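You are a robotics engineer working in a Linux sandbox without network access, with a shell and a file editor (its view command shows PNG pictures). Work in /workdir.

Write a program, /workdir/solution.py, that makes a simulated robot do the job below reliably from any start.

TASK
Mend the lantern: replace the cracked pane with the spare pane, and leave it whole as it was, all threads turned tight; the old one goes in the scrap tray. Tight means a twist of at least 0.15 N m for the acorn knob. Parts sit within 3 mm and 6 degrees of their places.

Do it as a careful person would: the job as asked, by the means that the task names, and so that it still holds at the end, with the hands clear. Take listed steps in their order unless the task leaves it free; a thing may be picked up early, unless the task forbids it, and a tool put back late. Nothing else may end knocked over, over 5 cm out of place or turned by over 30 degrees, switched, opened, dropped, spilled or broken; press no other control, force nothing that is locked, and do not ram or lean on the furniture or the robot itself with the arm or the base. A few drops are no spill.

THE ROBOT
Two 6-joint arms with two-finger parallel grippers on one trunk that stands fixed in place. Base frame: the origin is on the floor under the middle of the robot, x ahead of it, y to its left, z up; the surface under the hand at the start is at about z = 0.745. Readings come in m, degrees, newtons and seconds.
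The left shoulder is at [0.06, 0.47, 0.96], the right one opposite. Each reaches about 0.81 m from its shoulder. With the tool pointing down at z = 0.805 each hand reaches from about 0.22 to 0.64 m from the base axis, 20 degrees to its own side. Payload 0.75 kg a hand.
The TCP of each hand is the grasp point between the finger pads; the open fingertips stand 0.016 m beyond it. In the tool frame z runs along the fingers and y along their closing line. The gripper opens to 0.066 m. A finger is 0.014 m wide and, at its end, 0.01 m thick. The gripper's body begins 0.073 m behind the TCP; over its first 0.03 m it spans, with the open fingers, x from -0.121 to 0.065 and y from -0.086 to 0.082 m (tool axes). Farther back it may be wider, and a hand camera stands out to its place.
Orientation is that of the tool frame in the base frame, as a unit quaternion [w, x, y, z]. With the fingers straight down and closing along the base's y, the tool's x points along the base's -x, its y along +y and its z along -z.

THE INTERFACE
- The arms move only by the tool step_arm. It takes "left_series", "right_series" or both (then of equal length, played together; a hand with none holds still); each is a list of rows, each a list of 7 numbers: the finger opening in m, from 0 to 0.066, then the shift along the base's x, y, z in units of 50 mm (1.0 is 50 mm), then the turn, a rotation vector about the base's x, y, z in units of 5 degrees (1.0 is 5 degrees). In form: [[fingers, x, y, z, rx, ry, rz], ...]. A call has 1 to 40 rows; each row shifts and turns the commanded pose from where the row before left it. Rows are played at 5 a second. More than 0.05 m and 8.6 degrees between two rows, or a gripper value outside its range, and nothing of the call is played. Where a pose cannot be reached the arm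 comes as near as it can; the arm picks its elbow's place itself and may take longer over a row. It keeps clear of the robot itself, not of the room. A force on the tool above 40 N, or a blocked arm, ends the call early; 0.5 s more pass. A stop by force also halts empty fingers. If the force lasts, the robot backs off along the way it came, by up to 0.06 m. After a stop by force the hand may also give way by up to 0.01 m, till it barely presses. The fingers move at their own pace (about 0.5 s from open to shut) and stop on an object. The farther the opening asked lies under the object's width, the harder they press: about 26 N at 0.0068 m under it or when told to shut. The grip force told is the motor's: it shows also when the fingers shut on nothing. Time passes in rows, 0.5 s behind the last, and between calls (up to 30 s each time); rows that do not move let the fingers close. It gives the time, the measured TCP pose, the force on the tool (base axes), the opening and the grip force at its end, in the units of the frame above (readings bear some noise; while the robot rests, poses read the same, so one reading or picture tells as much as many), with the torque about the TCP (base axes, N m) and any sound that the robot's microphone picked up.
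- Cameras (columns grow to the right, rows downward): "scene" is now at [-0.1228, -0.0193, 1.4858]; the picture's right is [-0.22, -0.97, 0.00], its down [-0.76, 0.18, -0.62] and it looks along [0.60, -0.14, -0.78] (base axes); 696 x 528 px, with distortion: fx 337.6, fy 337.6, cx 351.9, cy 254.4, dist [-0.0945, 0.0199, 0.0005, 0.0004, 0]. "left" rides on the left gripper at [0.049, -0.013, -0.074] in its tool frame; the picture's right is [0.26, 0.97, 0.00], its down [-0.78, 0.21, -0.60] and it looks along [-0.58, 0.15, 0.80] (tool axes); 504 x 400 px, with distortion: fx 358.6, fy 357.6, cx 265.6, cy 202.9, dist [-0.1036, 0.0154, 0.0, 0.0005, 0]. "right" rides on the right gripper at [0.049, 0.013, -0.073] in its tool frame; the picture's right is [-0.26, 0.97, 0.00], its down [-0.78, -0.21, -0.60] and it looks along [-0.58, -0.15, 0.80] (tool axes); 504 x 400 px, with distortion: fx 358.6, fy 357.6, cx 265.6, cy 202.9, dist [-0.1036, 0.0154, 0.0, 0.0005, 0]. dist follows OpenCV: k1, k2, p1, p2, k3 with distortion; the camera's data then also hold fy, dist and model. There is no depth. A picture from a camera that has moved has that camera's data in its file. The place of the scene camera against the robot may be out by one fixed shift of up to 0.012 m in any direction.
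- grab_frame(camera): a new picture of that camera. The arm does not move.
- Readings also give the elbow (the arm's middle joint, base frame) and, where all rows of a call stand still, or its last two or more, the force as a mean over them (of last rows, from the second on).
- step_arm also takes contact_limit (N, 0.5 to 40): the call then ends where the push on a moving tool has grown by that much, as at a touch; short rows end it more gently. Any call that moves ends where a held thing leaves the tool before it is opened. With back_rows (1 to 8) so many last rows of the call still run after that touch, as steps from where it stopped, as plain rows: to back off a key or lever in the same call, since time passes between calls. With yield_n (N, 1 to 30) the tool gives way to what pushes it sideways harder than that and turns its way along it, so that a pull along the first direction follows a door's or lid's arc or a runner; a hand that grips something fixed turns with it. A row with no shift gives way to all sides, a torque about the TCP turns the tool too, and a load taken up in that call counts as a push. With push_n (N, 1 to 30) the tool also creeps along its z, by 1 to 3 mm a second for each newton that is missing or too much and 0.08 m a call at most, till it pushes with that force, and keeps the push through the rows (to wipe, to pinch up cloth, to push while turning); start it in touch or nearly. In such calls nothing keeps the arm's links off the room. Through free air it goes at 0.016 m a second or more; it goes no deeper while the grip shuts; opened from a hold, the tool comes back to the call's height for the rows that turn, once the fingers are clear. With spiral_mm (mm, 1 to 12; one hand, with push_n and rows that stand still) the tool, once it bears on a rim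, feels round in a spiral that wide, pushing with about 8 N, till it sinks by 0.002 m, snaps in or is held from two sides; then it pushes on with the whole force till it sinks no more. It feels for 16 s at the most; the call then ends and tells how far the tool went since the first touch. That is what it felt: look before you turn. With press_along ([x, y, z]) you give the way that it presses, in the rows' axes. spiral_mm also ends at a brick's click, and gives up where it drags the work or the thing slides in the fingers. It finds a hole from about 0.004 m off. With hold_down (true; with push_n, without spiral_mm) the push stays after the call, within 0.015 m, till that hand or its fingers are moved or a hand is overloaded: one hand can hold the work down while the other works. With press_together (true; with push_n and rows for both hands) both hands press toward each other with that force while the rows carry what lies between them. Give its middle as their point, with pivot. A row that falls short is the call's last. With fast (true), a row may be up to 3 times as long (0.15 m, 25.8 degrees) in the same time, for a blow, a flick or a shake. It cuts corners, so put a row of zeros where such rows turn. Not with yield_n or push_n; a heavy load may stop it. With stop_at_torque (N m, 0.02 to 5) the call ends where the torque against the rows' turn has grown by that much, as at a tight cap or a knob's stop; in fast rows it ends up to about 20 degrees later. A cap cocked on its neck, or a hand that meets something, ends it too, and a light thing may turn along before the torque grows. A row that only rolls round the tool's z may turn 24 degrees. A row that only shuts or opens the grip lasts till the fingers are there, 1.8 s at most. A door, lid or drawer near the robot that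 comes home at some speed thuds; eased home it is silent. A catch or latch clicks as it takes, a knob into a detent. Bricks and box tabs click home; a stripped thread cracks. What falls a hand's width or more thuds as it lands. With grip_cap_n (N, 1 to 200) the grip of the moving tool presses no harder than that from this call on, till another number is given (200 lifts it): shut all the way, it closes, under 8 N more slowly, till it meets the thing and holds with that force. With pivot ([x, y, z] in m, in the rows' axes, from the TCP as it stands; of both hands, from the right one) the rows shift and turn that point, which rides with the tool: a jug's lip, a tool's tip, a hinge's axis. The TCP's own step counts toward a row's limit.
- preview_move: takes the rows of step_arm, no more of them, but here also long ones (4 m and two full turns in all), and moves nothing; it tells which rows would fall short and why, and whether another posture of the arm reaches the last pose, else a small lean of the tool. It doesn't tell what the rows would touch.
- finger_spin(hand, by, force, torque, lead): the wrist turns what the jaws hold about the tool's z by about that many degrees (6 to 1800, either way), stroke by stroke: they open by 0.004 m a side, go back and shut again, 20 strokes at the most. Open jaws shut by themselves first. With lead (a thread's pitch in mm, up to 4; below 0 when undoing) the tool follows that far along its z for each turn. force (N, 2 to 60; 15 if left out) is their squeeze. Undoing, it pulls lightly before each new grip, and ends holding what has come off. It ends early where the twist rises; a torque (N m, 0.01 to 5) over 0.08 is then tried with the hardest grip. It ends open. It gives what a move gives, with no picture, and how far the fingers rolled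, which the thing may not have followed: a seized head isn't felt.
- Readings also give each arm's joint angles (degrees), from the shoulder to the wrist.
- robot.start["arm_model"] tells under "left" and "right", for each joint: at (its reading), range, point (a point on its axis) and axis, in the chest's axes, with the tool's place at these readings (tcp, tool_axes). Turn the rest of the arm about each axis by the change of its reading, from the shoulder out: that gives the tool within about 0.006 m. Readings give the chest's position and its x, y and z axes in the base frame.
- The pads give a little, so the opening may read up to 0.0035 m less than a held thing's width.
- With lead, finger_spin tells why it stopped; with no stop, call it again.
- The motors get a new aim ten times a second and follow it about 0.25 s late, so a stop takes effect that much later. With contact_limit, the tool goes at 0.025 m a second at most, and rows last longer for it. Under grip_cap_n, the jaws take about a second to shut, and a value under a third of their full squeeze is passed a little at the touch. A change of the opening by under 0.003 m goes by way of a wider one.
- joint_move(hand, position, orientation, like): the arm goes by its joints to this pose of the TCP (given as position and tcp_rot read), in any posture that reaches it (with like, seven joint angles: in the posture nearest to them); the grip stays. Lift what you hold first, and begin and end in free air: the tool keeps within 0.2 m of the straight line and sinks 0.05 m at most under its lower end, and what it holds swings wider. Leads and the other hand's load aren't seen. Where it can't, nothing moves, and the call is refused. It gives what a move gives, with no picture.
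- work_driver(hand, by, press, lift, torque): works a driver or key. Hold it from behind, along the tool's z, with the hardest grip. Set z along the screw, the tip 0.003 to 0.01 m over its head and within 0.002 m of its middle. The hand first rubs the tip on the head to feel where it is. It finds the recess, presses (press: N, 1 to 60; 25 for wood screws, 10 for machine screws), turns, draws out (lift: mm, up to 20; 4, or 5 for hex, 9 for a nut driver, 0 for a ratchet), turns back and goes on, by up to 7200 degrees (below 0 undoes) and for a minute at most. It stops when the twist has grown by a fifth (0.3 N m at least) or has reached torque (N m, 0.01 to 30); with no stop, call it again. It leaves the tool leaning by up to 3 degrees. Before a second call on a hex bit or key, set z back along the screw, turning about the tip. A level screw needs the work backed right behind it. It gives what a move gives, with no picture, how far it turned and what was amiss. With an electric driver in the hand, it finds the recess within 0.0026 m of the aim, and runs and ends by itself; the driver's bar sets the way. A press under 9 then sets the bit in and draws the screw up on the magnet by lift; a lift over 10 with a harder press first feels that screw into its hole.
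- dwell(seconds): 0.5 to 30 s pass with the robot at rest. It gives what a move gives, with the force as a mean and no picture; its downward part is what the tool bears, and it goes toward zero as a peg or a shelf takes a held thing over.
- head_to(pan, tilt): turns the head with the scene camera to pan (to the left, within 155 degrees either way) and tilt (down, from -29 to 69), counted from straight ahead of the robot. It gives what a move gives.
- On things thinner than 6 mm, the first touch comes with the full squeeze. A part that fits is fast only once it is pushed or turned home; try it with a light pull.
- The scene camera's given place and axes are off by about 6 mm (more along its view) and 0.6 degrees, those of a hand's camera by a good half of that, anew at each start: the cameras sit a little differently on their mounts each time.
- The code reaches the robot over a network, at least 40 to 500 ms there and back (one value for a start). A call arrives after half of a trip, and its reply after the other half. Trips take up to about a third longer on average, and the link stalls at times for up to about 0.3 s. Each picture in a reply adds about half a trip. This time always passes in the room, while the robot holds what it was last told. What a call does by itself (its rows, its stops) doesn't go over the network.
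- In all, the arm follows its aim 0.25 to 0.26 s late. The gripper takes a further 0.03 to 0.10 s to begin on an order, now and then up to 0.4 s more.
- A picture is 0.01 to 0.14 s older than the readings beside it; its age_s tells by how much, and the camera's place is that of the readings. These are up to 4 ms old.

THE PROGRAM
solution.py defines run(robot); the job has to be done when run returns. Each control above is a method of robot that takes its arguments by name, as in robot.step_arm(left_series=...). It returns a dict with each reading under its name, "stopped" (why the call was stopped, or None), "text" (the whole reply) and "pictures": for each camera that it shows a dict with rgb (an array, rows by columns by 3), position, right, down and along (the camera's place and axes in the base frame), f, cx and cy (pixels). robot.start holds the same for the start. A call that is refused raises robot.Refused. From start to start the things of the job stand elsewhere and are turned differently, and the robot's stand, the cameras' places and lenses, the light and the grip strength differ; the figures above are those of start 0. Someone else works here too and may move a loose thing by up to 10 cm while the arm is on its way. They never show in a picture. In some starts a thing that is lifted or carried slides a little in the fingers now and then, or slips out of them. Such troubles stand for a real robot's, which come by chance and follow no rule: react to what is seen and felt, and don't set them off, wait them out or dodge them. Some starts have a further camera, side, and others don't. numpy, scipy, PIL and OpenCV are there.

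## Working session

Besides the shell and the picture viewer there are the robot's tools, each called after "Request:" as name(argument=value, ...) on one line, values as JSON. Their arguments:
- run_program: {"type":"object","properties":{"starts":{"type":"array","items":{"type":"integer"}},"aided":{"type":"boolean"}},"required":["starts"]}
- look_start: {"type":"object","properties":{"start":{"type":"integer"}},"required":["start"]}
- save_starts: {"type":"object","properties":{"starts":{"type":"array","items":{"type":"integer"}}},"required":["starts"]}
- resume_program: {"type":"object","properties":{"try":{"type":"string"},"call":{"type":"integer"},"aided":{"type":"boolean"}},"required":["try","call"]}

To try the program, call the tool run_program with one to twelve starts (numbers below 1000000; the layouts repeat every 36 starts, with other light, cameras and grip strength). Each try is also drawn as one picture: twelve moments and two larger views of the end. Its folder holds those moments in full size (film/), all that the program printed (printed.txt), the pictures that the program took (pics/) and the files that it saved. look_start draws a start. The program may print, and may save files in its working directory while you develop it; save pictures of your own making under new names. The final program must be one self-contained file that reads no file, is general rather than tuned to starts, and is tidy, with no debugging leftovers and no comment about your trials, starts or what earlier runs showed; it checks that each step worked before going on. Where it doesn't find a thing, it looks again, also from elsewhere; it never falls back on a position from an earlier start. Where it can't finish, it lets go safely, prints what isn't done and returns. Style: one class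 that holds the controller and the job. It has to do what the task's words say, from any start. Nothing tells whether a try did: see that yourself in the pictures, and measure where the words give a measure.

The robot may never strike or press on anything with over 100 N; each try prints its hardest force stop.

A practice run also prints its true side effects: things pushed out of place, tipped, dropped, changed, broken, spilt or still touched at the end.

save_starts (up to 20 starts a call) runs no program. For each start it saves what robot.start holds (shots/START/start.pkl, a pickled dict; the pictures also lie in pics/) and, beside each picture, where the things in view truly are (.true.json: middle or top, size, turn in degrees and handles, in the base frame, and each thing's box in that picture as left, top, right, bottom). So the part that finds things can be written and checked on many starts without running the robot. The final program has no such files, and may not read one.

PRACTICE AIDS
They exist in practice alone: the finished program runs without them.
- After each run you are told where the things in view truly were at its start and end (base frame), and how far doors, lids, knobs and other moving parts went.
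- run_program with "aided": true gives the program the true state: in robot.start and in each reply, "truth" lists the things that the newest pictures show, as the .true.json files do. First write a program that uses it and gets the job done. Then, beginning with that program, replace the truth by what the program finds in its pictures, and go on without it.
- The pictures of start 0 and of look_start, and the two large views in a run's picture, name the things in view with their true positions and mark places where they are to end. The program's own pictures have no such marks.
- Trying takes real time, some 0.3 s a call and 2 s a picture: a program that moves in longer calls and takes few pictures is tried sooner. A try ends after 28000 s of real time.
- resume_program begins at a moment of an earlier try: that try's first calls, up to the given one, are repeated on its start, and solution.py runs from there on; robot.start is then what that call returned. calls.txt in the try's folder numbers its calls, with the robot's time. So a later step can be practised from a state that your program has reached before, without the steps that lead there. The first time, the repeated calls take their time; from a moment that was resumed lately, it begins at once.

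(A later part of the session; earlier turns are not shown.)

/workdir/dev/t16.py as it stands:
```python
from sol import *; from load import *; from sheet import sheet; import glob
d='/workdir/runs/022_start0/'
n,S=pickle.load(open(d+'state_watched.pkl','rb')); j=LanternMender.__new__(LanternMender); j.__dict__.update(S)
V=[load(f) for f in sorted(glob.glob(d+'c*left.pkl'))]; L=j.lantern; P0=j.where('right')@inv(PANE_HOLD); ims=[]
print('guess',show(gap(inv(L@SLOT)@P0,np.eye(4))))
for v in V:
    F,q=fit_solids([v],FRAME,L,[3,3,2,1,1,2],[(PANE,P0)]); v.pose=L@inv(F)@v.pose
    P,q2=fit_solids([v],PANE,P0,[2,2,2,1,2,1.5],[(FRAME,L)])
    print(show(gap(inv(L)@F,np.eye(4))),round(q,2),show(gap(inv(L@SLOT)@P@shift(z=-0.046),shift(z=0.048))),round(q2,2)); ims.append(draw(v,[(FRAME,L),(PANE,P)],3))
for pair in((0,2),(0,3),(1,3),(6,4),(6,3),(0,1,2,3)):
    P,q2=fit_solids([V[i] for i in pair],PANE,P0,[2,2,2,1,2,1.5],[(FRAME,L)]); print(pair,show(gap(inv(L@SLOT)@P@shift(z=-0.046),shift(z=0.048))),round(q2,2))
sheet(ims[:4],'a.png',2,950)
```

```bash
cd /workdir; dev/tr "" 230 | grep -v grip_cap | tail -32
```

```text
  > see_roof = [353.1 -118.4 753.6 y-93.8 t0.1]
  > see_roof = [335.2 -12.1 789.5 y-117.9 t1.2]
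  > see_roof = [333.0 -15.4 752.9 y-118.0 t0.1]
   TRUE lantern frame [339, -18, 838] y-118.0 t0 | spare pane [448, -224, 800] y-92.0 t2 | toadstool roof [339, -18, 887] y-118.0 t0 | acorn knob [339, -18, 928] y-118.0 t0 | cracked pane [304, 1, 814] y-118.0 t0
  L [333.0 -15.1 754.0 y-118.0 t0.0]
STATE carried 58
  > calibrate = [1.2 1.1 0.5 2.3 0.8 0.7 1.1 2.3 1.2 2.1 2.1 0.6 0.6 1.5 0.5 1.3 1.7 1. ]
   TRUE lantern frame [339, -18, 838] y-118.0 t0 | spare pane [448, -224, 800] y-92.0 t2 | toadstool roof [339, -18, 887] y-118.0 t0 | acorn knob [339, -18, 928] y-118.0 t0 | cracked pane [304, 1, 814] y-118.0 t0
  L [333.0 -15.5 754.0 y-118.2 t0.0]
STATE studied 72
  > see_roof = [333.4 -15.9 753.9 y-118.2 t0.1]
  > parking_spots = ([290.0 150.0 754.0 y0.0 t0.0] [460.0 110.0 754.0 y0.0 t0.0])
  > handiest = [290.0 150.0 773.0 y155.7 t0.0]
  > search_solid = ([290.0 158.0 754.0 y-8.5 t0.0] 0.5019)
  > fit_solids = ([286.2 158.0 753.0 y-8.5 t0.5] 0.5143)
   TRUE lantern frame [338, -14, 838] y-117.0 t0 | spare pane [448, -224, 800] y-92.0 t3 | toadstool roof [338, -13, 887] y-117.0 t0 | acorn knob [294, 155, 770] y134.0 t0
  L [332.1 -10.4 754.0 y-117.3 t0.0]
STATE knob 160
  > see_roof = [332.9 -11.7 755.2 y-117.2 t0.1]
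  > fit_solids = ([331.3 -14.5 753.8 y-117.4 t0.2] 0.7117)
  > see_roof = [456.3 111.6 644.9 y-127.9 t0.2]
   TRUE lantern frame [338, -14, 838] y-117.0 t0 | spare pane [448, -224, 800] y-92.0 t3 | toadstool roof [464, 109, 779] y-128.0 t0 | acorn knob [294, 155, 770] y134.0 t0 | cracked pane [303, 4, 814] y-117.0 t0
  L [333.1 -11.4 755.2 y-117.2 t0.0]
STATE roof 183
  > fit_solids = ([331.1 -13.7 753.7 y-117.3 t0.4] 0.8026)
  > fit_solids = ([331.3 -14.3 753.1 y-117.2 t0.4] 0.8344)
   TRUE lantern frame [337, -13, 838] y-118.0 t0 | spare pane [448, -224, 800] y-92.0 t3 | toadstool roof [464, 109, 779] y-128.0 t0 | acorn knob [294, 155, 770] y134.0 t0 | cracked pane [303, 4, 925] y-117.0 t1
  L [331.3 -14.3 753.1 y-117.2 t0.4]
STATE pulled 217
   TRUE lantern frame [337, -13, 838] y-118.0 t0 | spare pane [448, -224, 800] y-92.0 t3 | toadstool roof [464, 109, 779] y-128.0 t0 | acorn knob [294, 155, 770] y134.0 t0 | cracked pane [304, 4, 914] y-117.0 t0
  L [331.3 -14.3 753.1 y-117.2 t0.4]
STATE watched 239
```

```bash
cd /workdir/dev; ./tt 024 161 183 frame roof; grep -E '^#(16[1-9]|17[0-9]|18[0-2]) .*p=' ../runs/024_start25/trace.txt | cut -c1-110; sed -i 's/022_start0/024_start25/' t16.py; python3 t16.py
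```

```text
161 step frame [338, -14, 838] y-117.0 t0 | roof [338, -13, 887] y-117.0 t0
167 step frame [338, -14, 838] y-117.0 t0 | roof [338, -13, 892] y-128.0 t1
168 step frame [338, -14, 838] y-117.0 t0 | roof [338, -14, 898] y-128.0 t1
169 step frame [338, -14, 839] y-117.0 t0 | roof [339, -15, 921] y-128.0 t0
171 step frame [338, -14, 838] y-117.0 t0 | roof [339, -15, 968] y-128.0 t0
172 step frame [338, -14, 838] y-117.0 t0 | roof [340, -16, 968] y-128.0 t1
173 step frame [338, -14, 838] y-117.0 t0 | roof [340, -15, 964] y-128.0 t0
174 step frame [338, -14, 838] y-117.0 t0 | roof [469, 108, 808] y-127.0 t0
175 step frame [338, -14, 838] y-117.0 t0 | roof [467, 106, 783] y-128.0 t0
176 step frame [338, -14, 838] y-117.0 t0 | roof [465, 107, 781] y-128.0 t0
177 step frame [338, -14, 838] y-117.0 t0 | roof [464, 109, 779] y-128.0 t0
#161 326.3 L 18 p=330.8 -17.6 974.4 F=1 -2 2 Tz=-0.01 w=50.5 gf=0 
#163 328.6 L 4 p=333.3 -16.2 920.8 F=0 0 2 Tz=0.01 w=50.5 gf=0 
#164 332.0 R 13 p=241.5 -119.8 962.2 F=1 1 3 Tz=-0.02 w=65.8 gf=0 
#165 333.3 L 2 grip_cap_n=200 p=332.6 -16.1 919.5 F=-1 2 3 Tz=-0.02 w=29.8 gf=33 
#166 334.9 L 4 p=332.6 -16.1 919.6 F=4 -6 2 Tz=0.0 w=29.8 gf=33 
#167 335.9 L 2 p=331.6 -14.9 924.9 F=-0 1 -6 Tz=-0.04 w=28.4 gf=33 
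#168 337.1 L 2 p=332.3 -16.1 931.1 F=-2 3 -5 Tz=0.01 w=28.4 gf=33 
#169 338.4 L 3 p=332.6 -16.4 954.4 F=-0 -3 -6 Tz=0.01 w=28.4 gf=34 
#171 340.2 L 3 p=332.8 -16.2 1000.6 F=0 -1 -6 Tz=-0.01 w=28.4 gf=33 
#172 341.3 L 2 p=333.9 -17.5 1001.4 F=6 -11 1 Tz=0.01 w=28.4 gf=33 
#173 342.4 L 2 p=333.5 -16.2 997.4 F=4 -7 -1 Tz=-0.02 w=28.4 gf=33 
#174 346.5 L 16 p=465.3 107.0 840.0 F=1 -1 0 Tz=0.02 w=28.4 gf=33 
#175 347.6 L 2 p=463.3 105.0 815.1 F=0 -1 1 Tz=-0.05 w=28.4 gf=32 
#176 349.1 L 4 p=461.7 106.7 812.9 F=1 -2 0 Tz=0.06 w=28.4 gf=33 
#177 350.6 L 4 p=460.1 107.9 810.9 F=4 -4 3 Tz=-0.05 w=28.4 gf=33 
#178 352.1 L 4 p=460.1 108.0 810.9 F=7 -7 4 Tz=-0.04 w=28.4 gf=33 
#179 353.6 L 4 p=460.0 108.1 811.0 F=-0 -0 -2 Tz=-0.01 w=28.4 gf=33 
#180 355.1 L 3 p=459.9 107.9 811.1 F=-1 1 -0 Tz=-0.02 w=49.9 gf=0 
#181 356.7 L 4 p=462.3 106.1 861.2 F=4 -3 -2 Tz=0.01 w=49.9 gf=0 
guess [-0.09 -0.28 99.98  0.08 -0.05 -0.29]
[-0.93  1.78  0.36 -0.38 -0.14  2.27] 0.04 [-0.14 -0.57  5.74  0.16  0.06 -0.4 ] 0.0
[ 3.16  2.01  0.2   0.29 -0.55  0.95] 0.05 [-0.05 -0.22  5.98  0.08 -0.05 -0.29] 0.0
[-0.65  0.09 -0.   -0.02 -0.13  0.2 ] 0.02 [-0.05 -0.22  5.98  0.08 -0.05 -0.29] 0.0
[-0.    0.04  0.   -0.01 -0.    0.01] 0.0 [-0.05 -0.22  5.98  0.08 -0.05 -0.29] 0.0
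[ 4.08 -1.82  0.12  0.32  0.74  0.47] 0.05 [-0.05 -0.22  5.98  0.08 -0.05 -0.29] 0.0
[ 1.01 -0.13  0.02  0.02  0.17 -0.31] 0.01 [-0.05 -0.22  5.98  0.08 -0.05 -0.29] 0.0
[ 3.89 -3.28 -0.01  0.19  0.19  0.94] 0.02 [-0.05 -0.22  5.98  0.08 -0.05 -0.29] 0.0
[ 0.59  0.85  0.26 -0.12  0.12  1.16] 0.02 [-0.81  0.29  5.98  0.14  0.26 -0.14] 0.04
[ 0.29 -0.66  1.63 -0.52  0.35 -1.86] 0.25 [-0.05 -0.22  5.98  0.08 -0.05 -0.29] 0.0
[-2.46 -1.49  3.61 -0.34  1.06 -1.12] 0.24 [-0.05 -0.22  5.98  0.08 -0.05 -0.29] 0.0
[-1.8  -2.07  1.34 -0.08 -0.26  0.95] 0.28 [ 0.04  0.33  6.81 -0.05 -0.16 -0.24] 0.01
[-5.12  3.12  0.81 -0.46 -1.75  0.85] 0.08 [-0.05 -0.22  5.98  0.08 -0.05 -0.29] 0.0
[-0.31  6.91  0.47 -1.28 -0.3  -1.32] 0.06 [-0.05 -0.22  5.98  0.08 -0.05 -0.29] 0.0
[-0.3   2.15  0.62 -0.88 -0.47 -1.13] 0.03 [-0.05 -0.22  5.98  0.08 -0.05 -0.29] 0.0
[-0.79  2.52  1.31 -0.96 -0.39 -1.66] 0.03 [-0.05 -0.22  5.98  0.08 -0.05 -0.29] 0.0
[ 0.06  4.16  0.85 -1.65 -1.39 -1.22] 0.03 [-0.05 -0.22  5.98  0.08 -0.05 -0.29] 0.0
[-0.23  5.24  1.92 -1.51 -1.06 -1.05] 0.04 [-0.05 -0.22  5.98  0.08 -0.05 -0.29] 0.0
[-1.08  3.94  1.26 -1.42 -1.24 -0.7 ] 0.04 [-0.05 -0.22  5.98  0.08 -0.05 -0.29] 0.0
[-1.87  2.74  1.94 -1.53 -0.84 -0.88] 0.03 [-0.05 -0.22  5.98  0.08 -0.05 -0.29] 0.0
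[-3.06  3.73  0.58 -0.64 -0.64 -0.3 ] 0.03 [-0.05 -0.22  5.98  0.08 -0.05 -0.29] 0.0
[-0.42  5.2  -0.13 -1.23 -0.   -0.39] 0.06 [-0.05 -0.22  5.98  0.08 -0.05 -0.29] 0.0
[-0.55  0.44 -0.    0.03  0.1  -0.82] 0.03 [-0.05 -0.22  5.98  0.08 -0.05 -0.29] 0.0
[ 6.25 -0.89 -0.34  0.34  1.07 -2.94] 0.1 [-0.05 -0.22  5.98  0.08 -0.05 -0.29] 0.0
[-4.53 -1.1  -1.06  0.48  0.01  1.46] 0.45 [-0.05 -0.22  5.98  0.08 -0.05 -0.29] 0.0
[-4.93 -2.92 -0.31 -0.1   0.42 -0.72] 0.68 [ 0.99  1.93  5.48  0.38 -0.03  0.61] 0.78
[-3.66 -3.37  0.4   0.11  0.16 -0.48] 0.64 [1.61 3.09 5.11 0.14 0.56 0.52] 0.79
[-3.44 -5.09 -0.13 -0.42  0.5  -0.59] 0.79 [1.   3.86 5.29 0.28 0.43 0.45] 0.8
[-2.79 -4.02  0.31 -0.62  0.51 -0.64] 0.77 [ 0.2   3.83  5.24  0.41  0.27 -0.15] 0.87
[-3.64 -3.76  0.69 -0.28  0.53 -0.55] 0.79 [0.84 3.56 5.17 0.29 0.43 0.31] 0.8
[-4.3  -3.5   0.23  0.29  0.19 -0.5 ] 0.66 [1.74 3.26 5.2  0.03 0.45 0.66] 0.78
[-3.93 -3.29 -0.07 -0.15  0.32 -0.79] 0.67 [0.74 1.71 5.43 0.32 0.06 0.62] 0.77
(0, 2) [-0.14 -0.57  5.74  0.16  0.06 -0.4 ] 0.0
(0, 3) [-0.14 -0.55  5.75  0.15  0.06 -0.39] 0.0
(1, 3) [-0.05 -0.22  5.98  0.08 -0.05 -0.29] 0.0
(6, 4) [-0.05 -0.22  5.98  0.08 -0.05 -0.29] 0.0
(6, 3) [-0.05 -0.22  5.98  0.08 -0.05 -0.29] 0.0
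(0, 1, 2, 3) [-0.14 -0.56  5.74  0.16  0.06 -0.4 ] 0.0
```

View /workdir/dev/a.png

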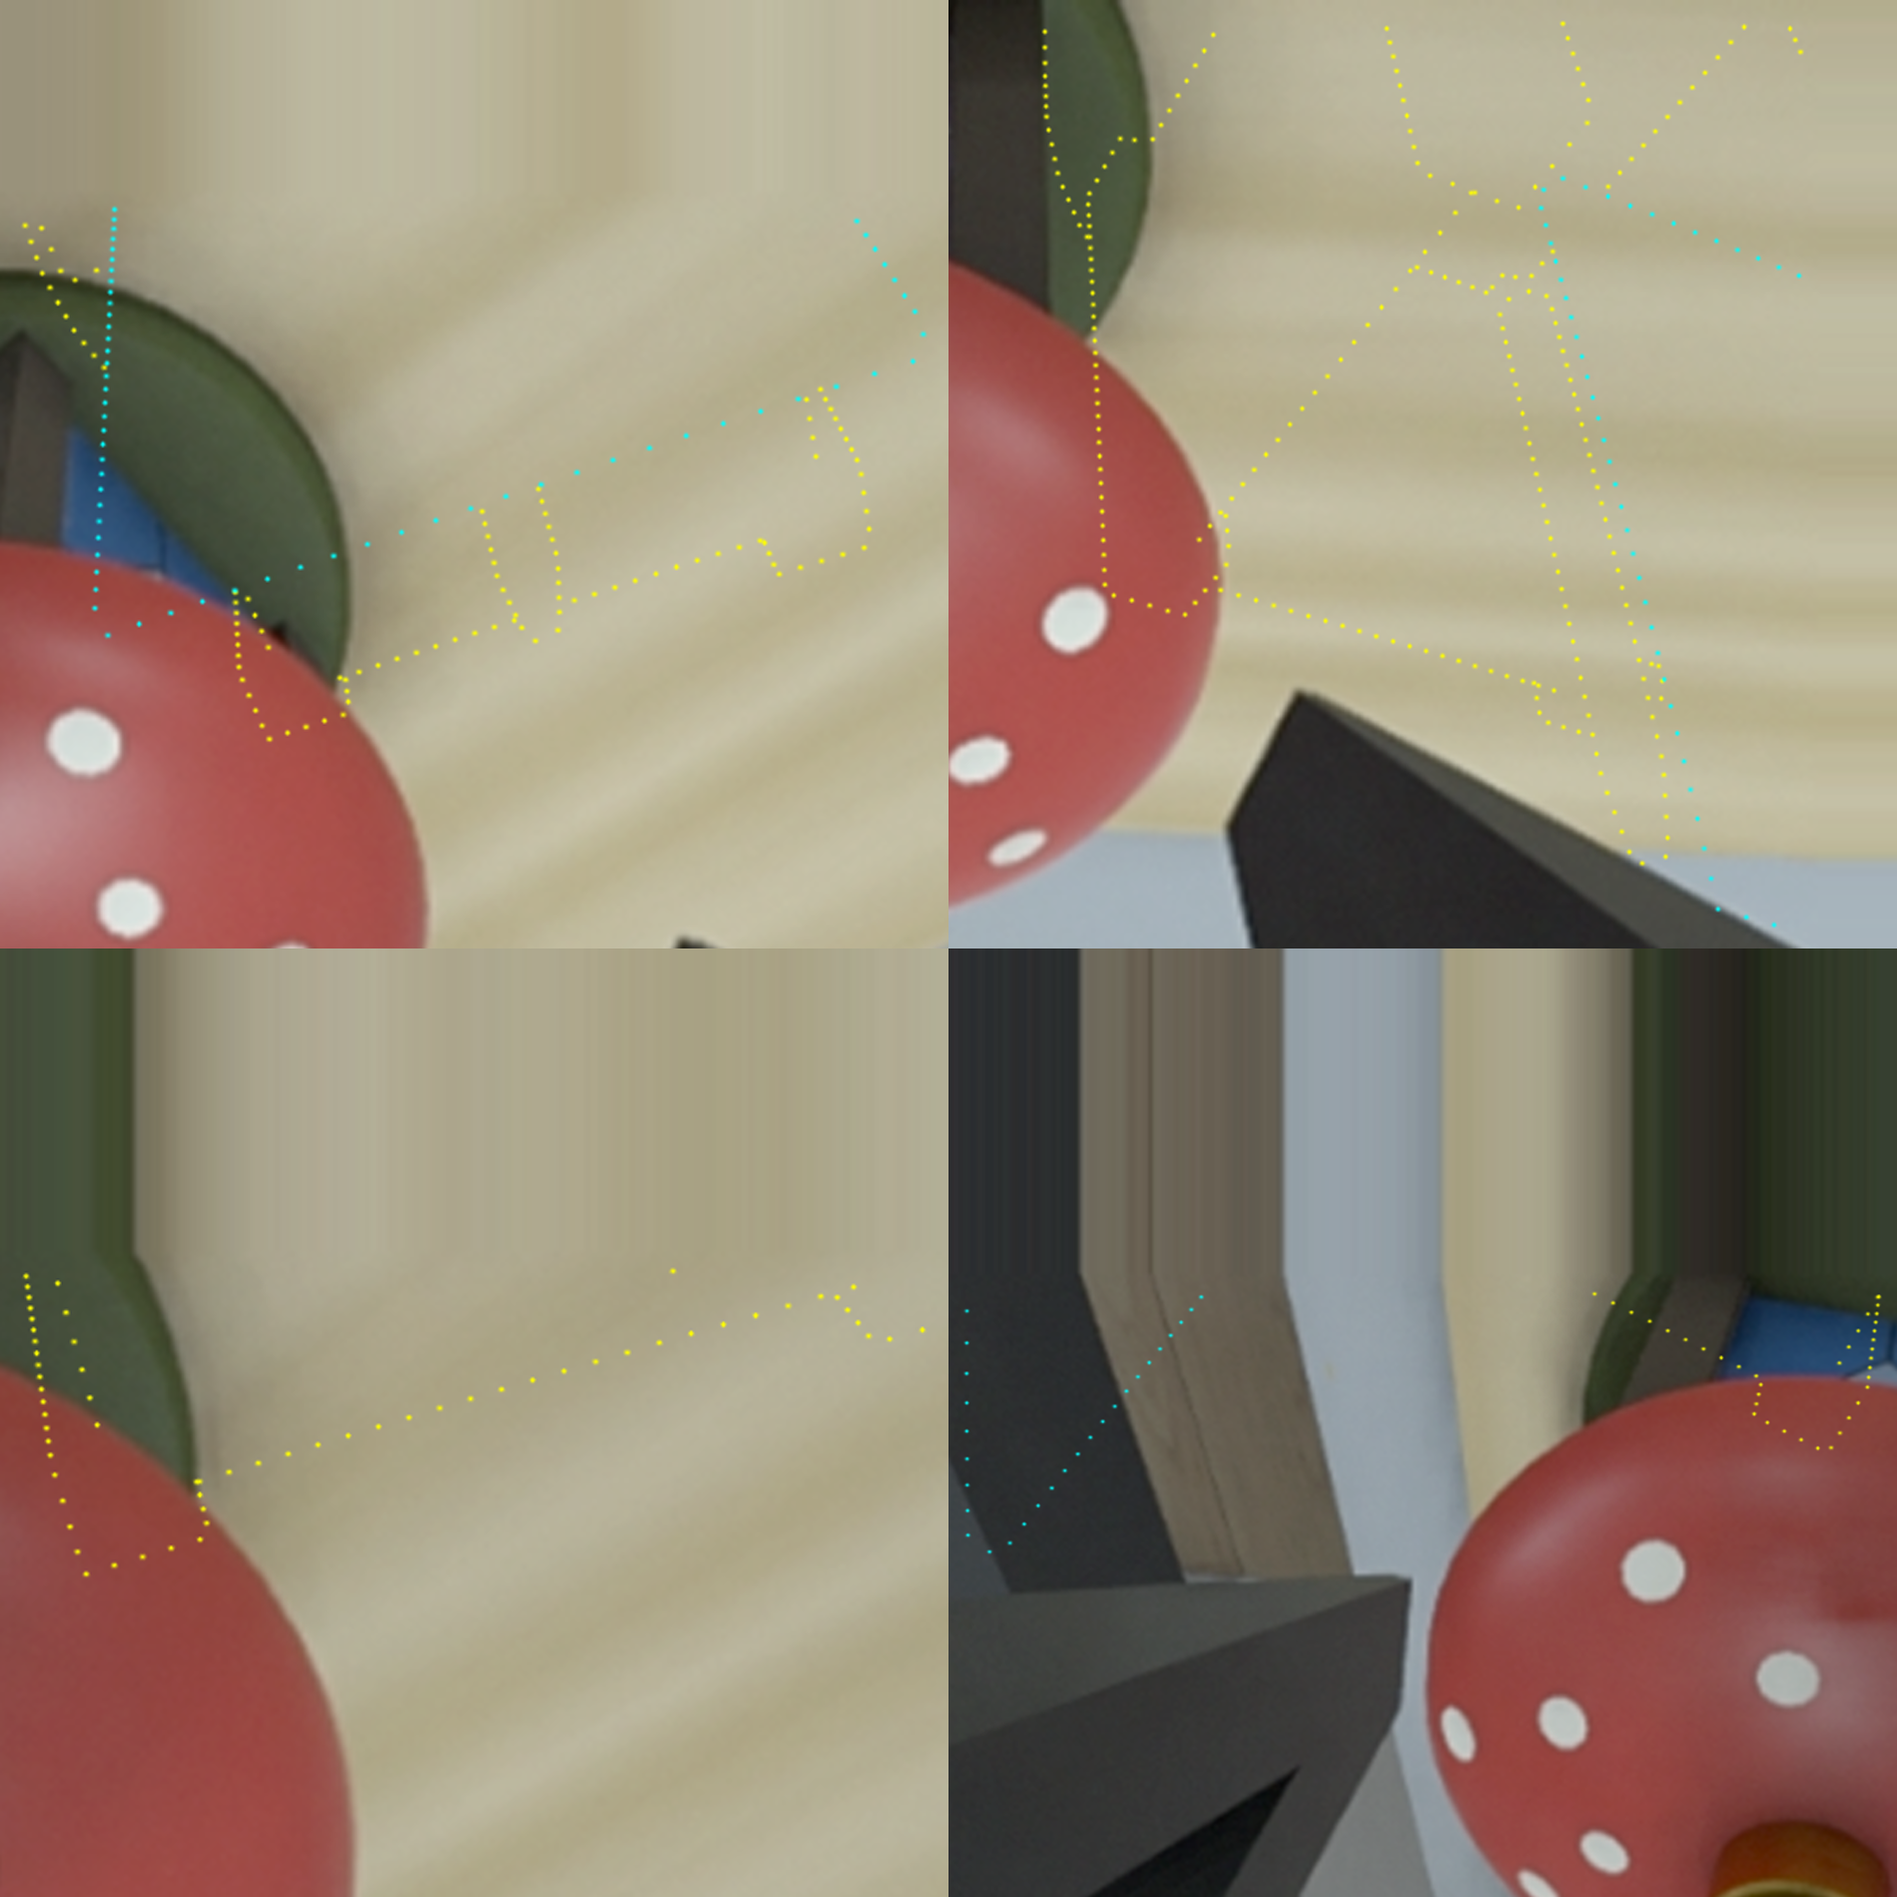

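```bash
cd /workdir/dev; sed -i "s/c\*left.pkl'))\]/c*left.pkl'))[-7:]]/; s/sheet(ims\[:4\],'a.png',2,950)/sheet([ims[i] for i in(0,2,3)],'a.png',3,660)/" t16.py; python3 t16.py | tail -6
```

```text
(0, 2) [0.77 1.98 5.55 0.39 0.17 0.68] 0.75
(0, 3) [0.86 1.99 5.55 0.45 0.07 0.55] 0.83
(1, 3) [0.82 2.57 5.56 0.66 0.27 0.77] 0.82
(6, 4) [0.59 1.79 5.51 0.36 0.25 0.66] 0.77
(6, 3) [0.89 1.8  5.51 0.39 0.04 0.55] 0.81
(0, 1, 2, 3) [0.79 2.31 5.59 0.57 0.21 0.83] 0.81
```

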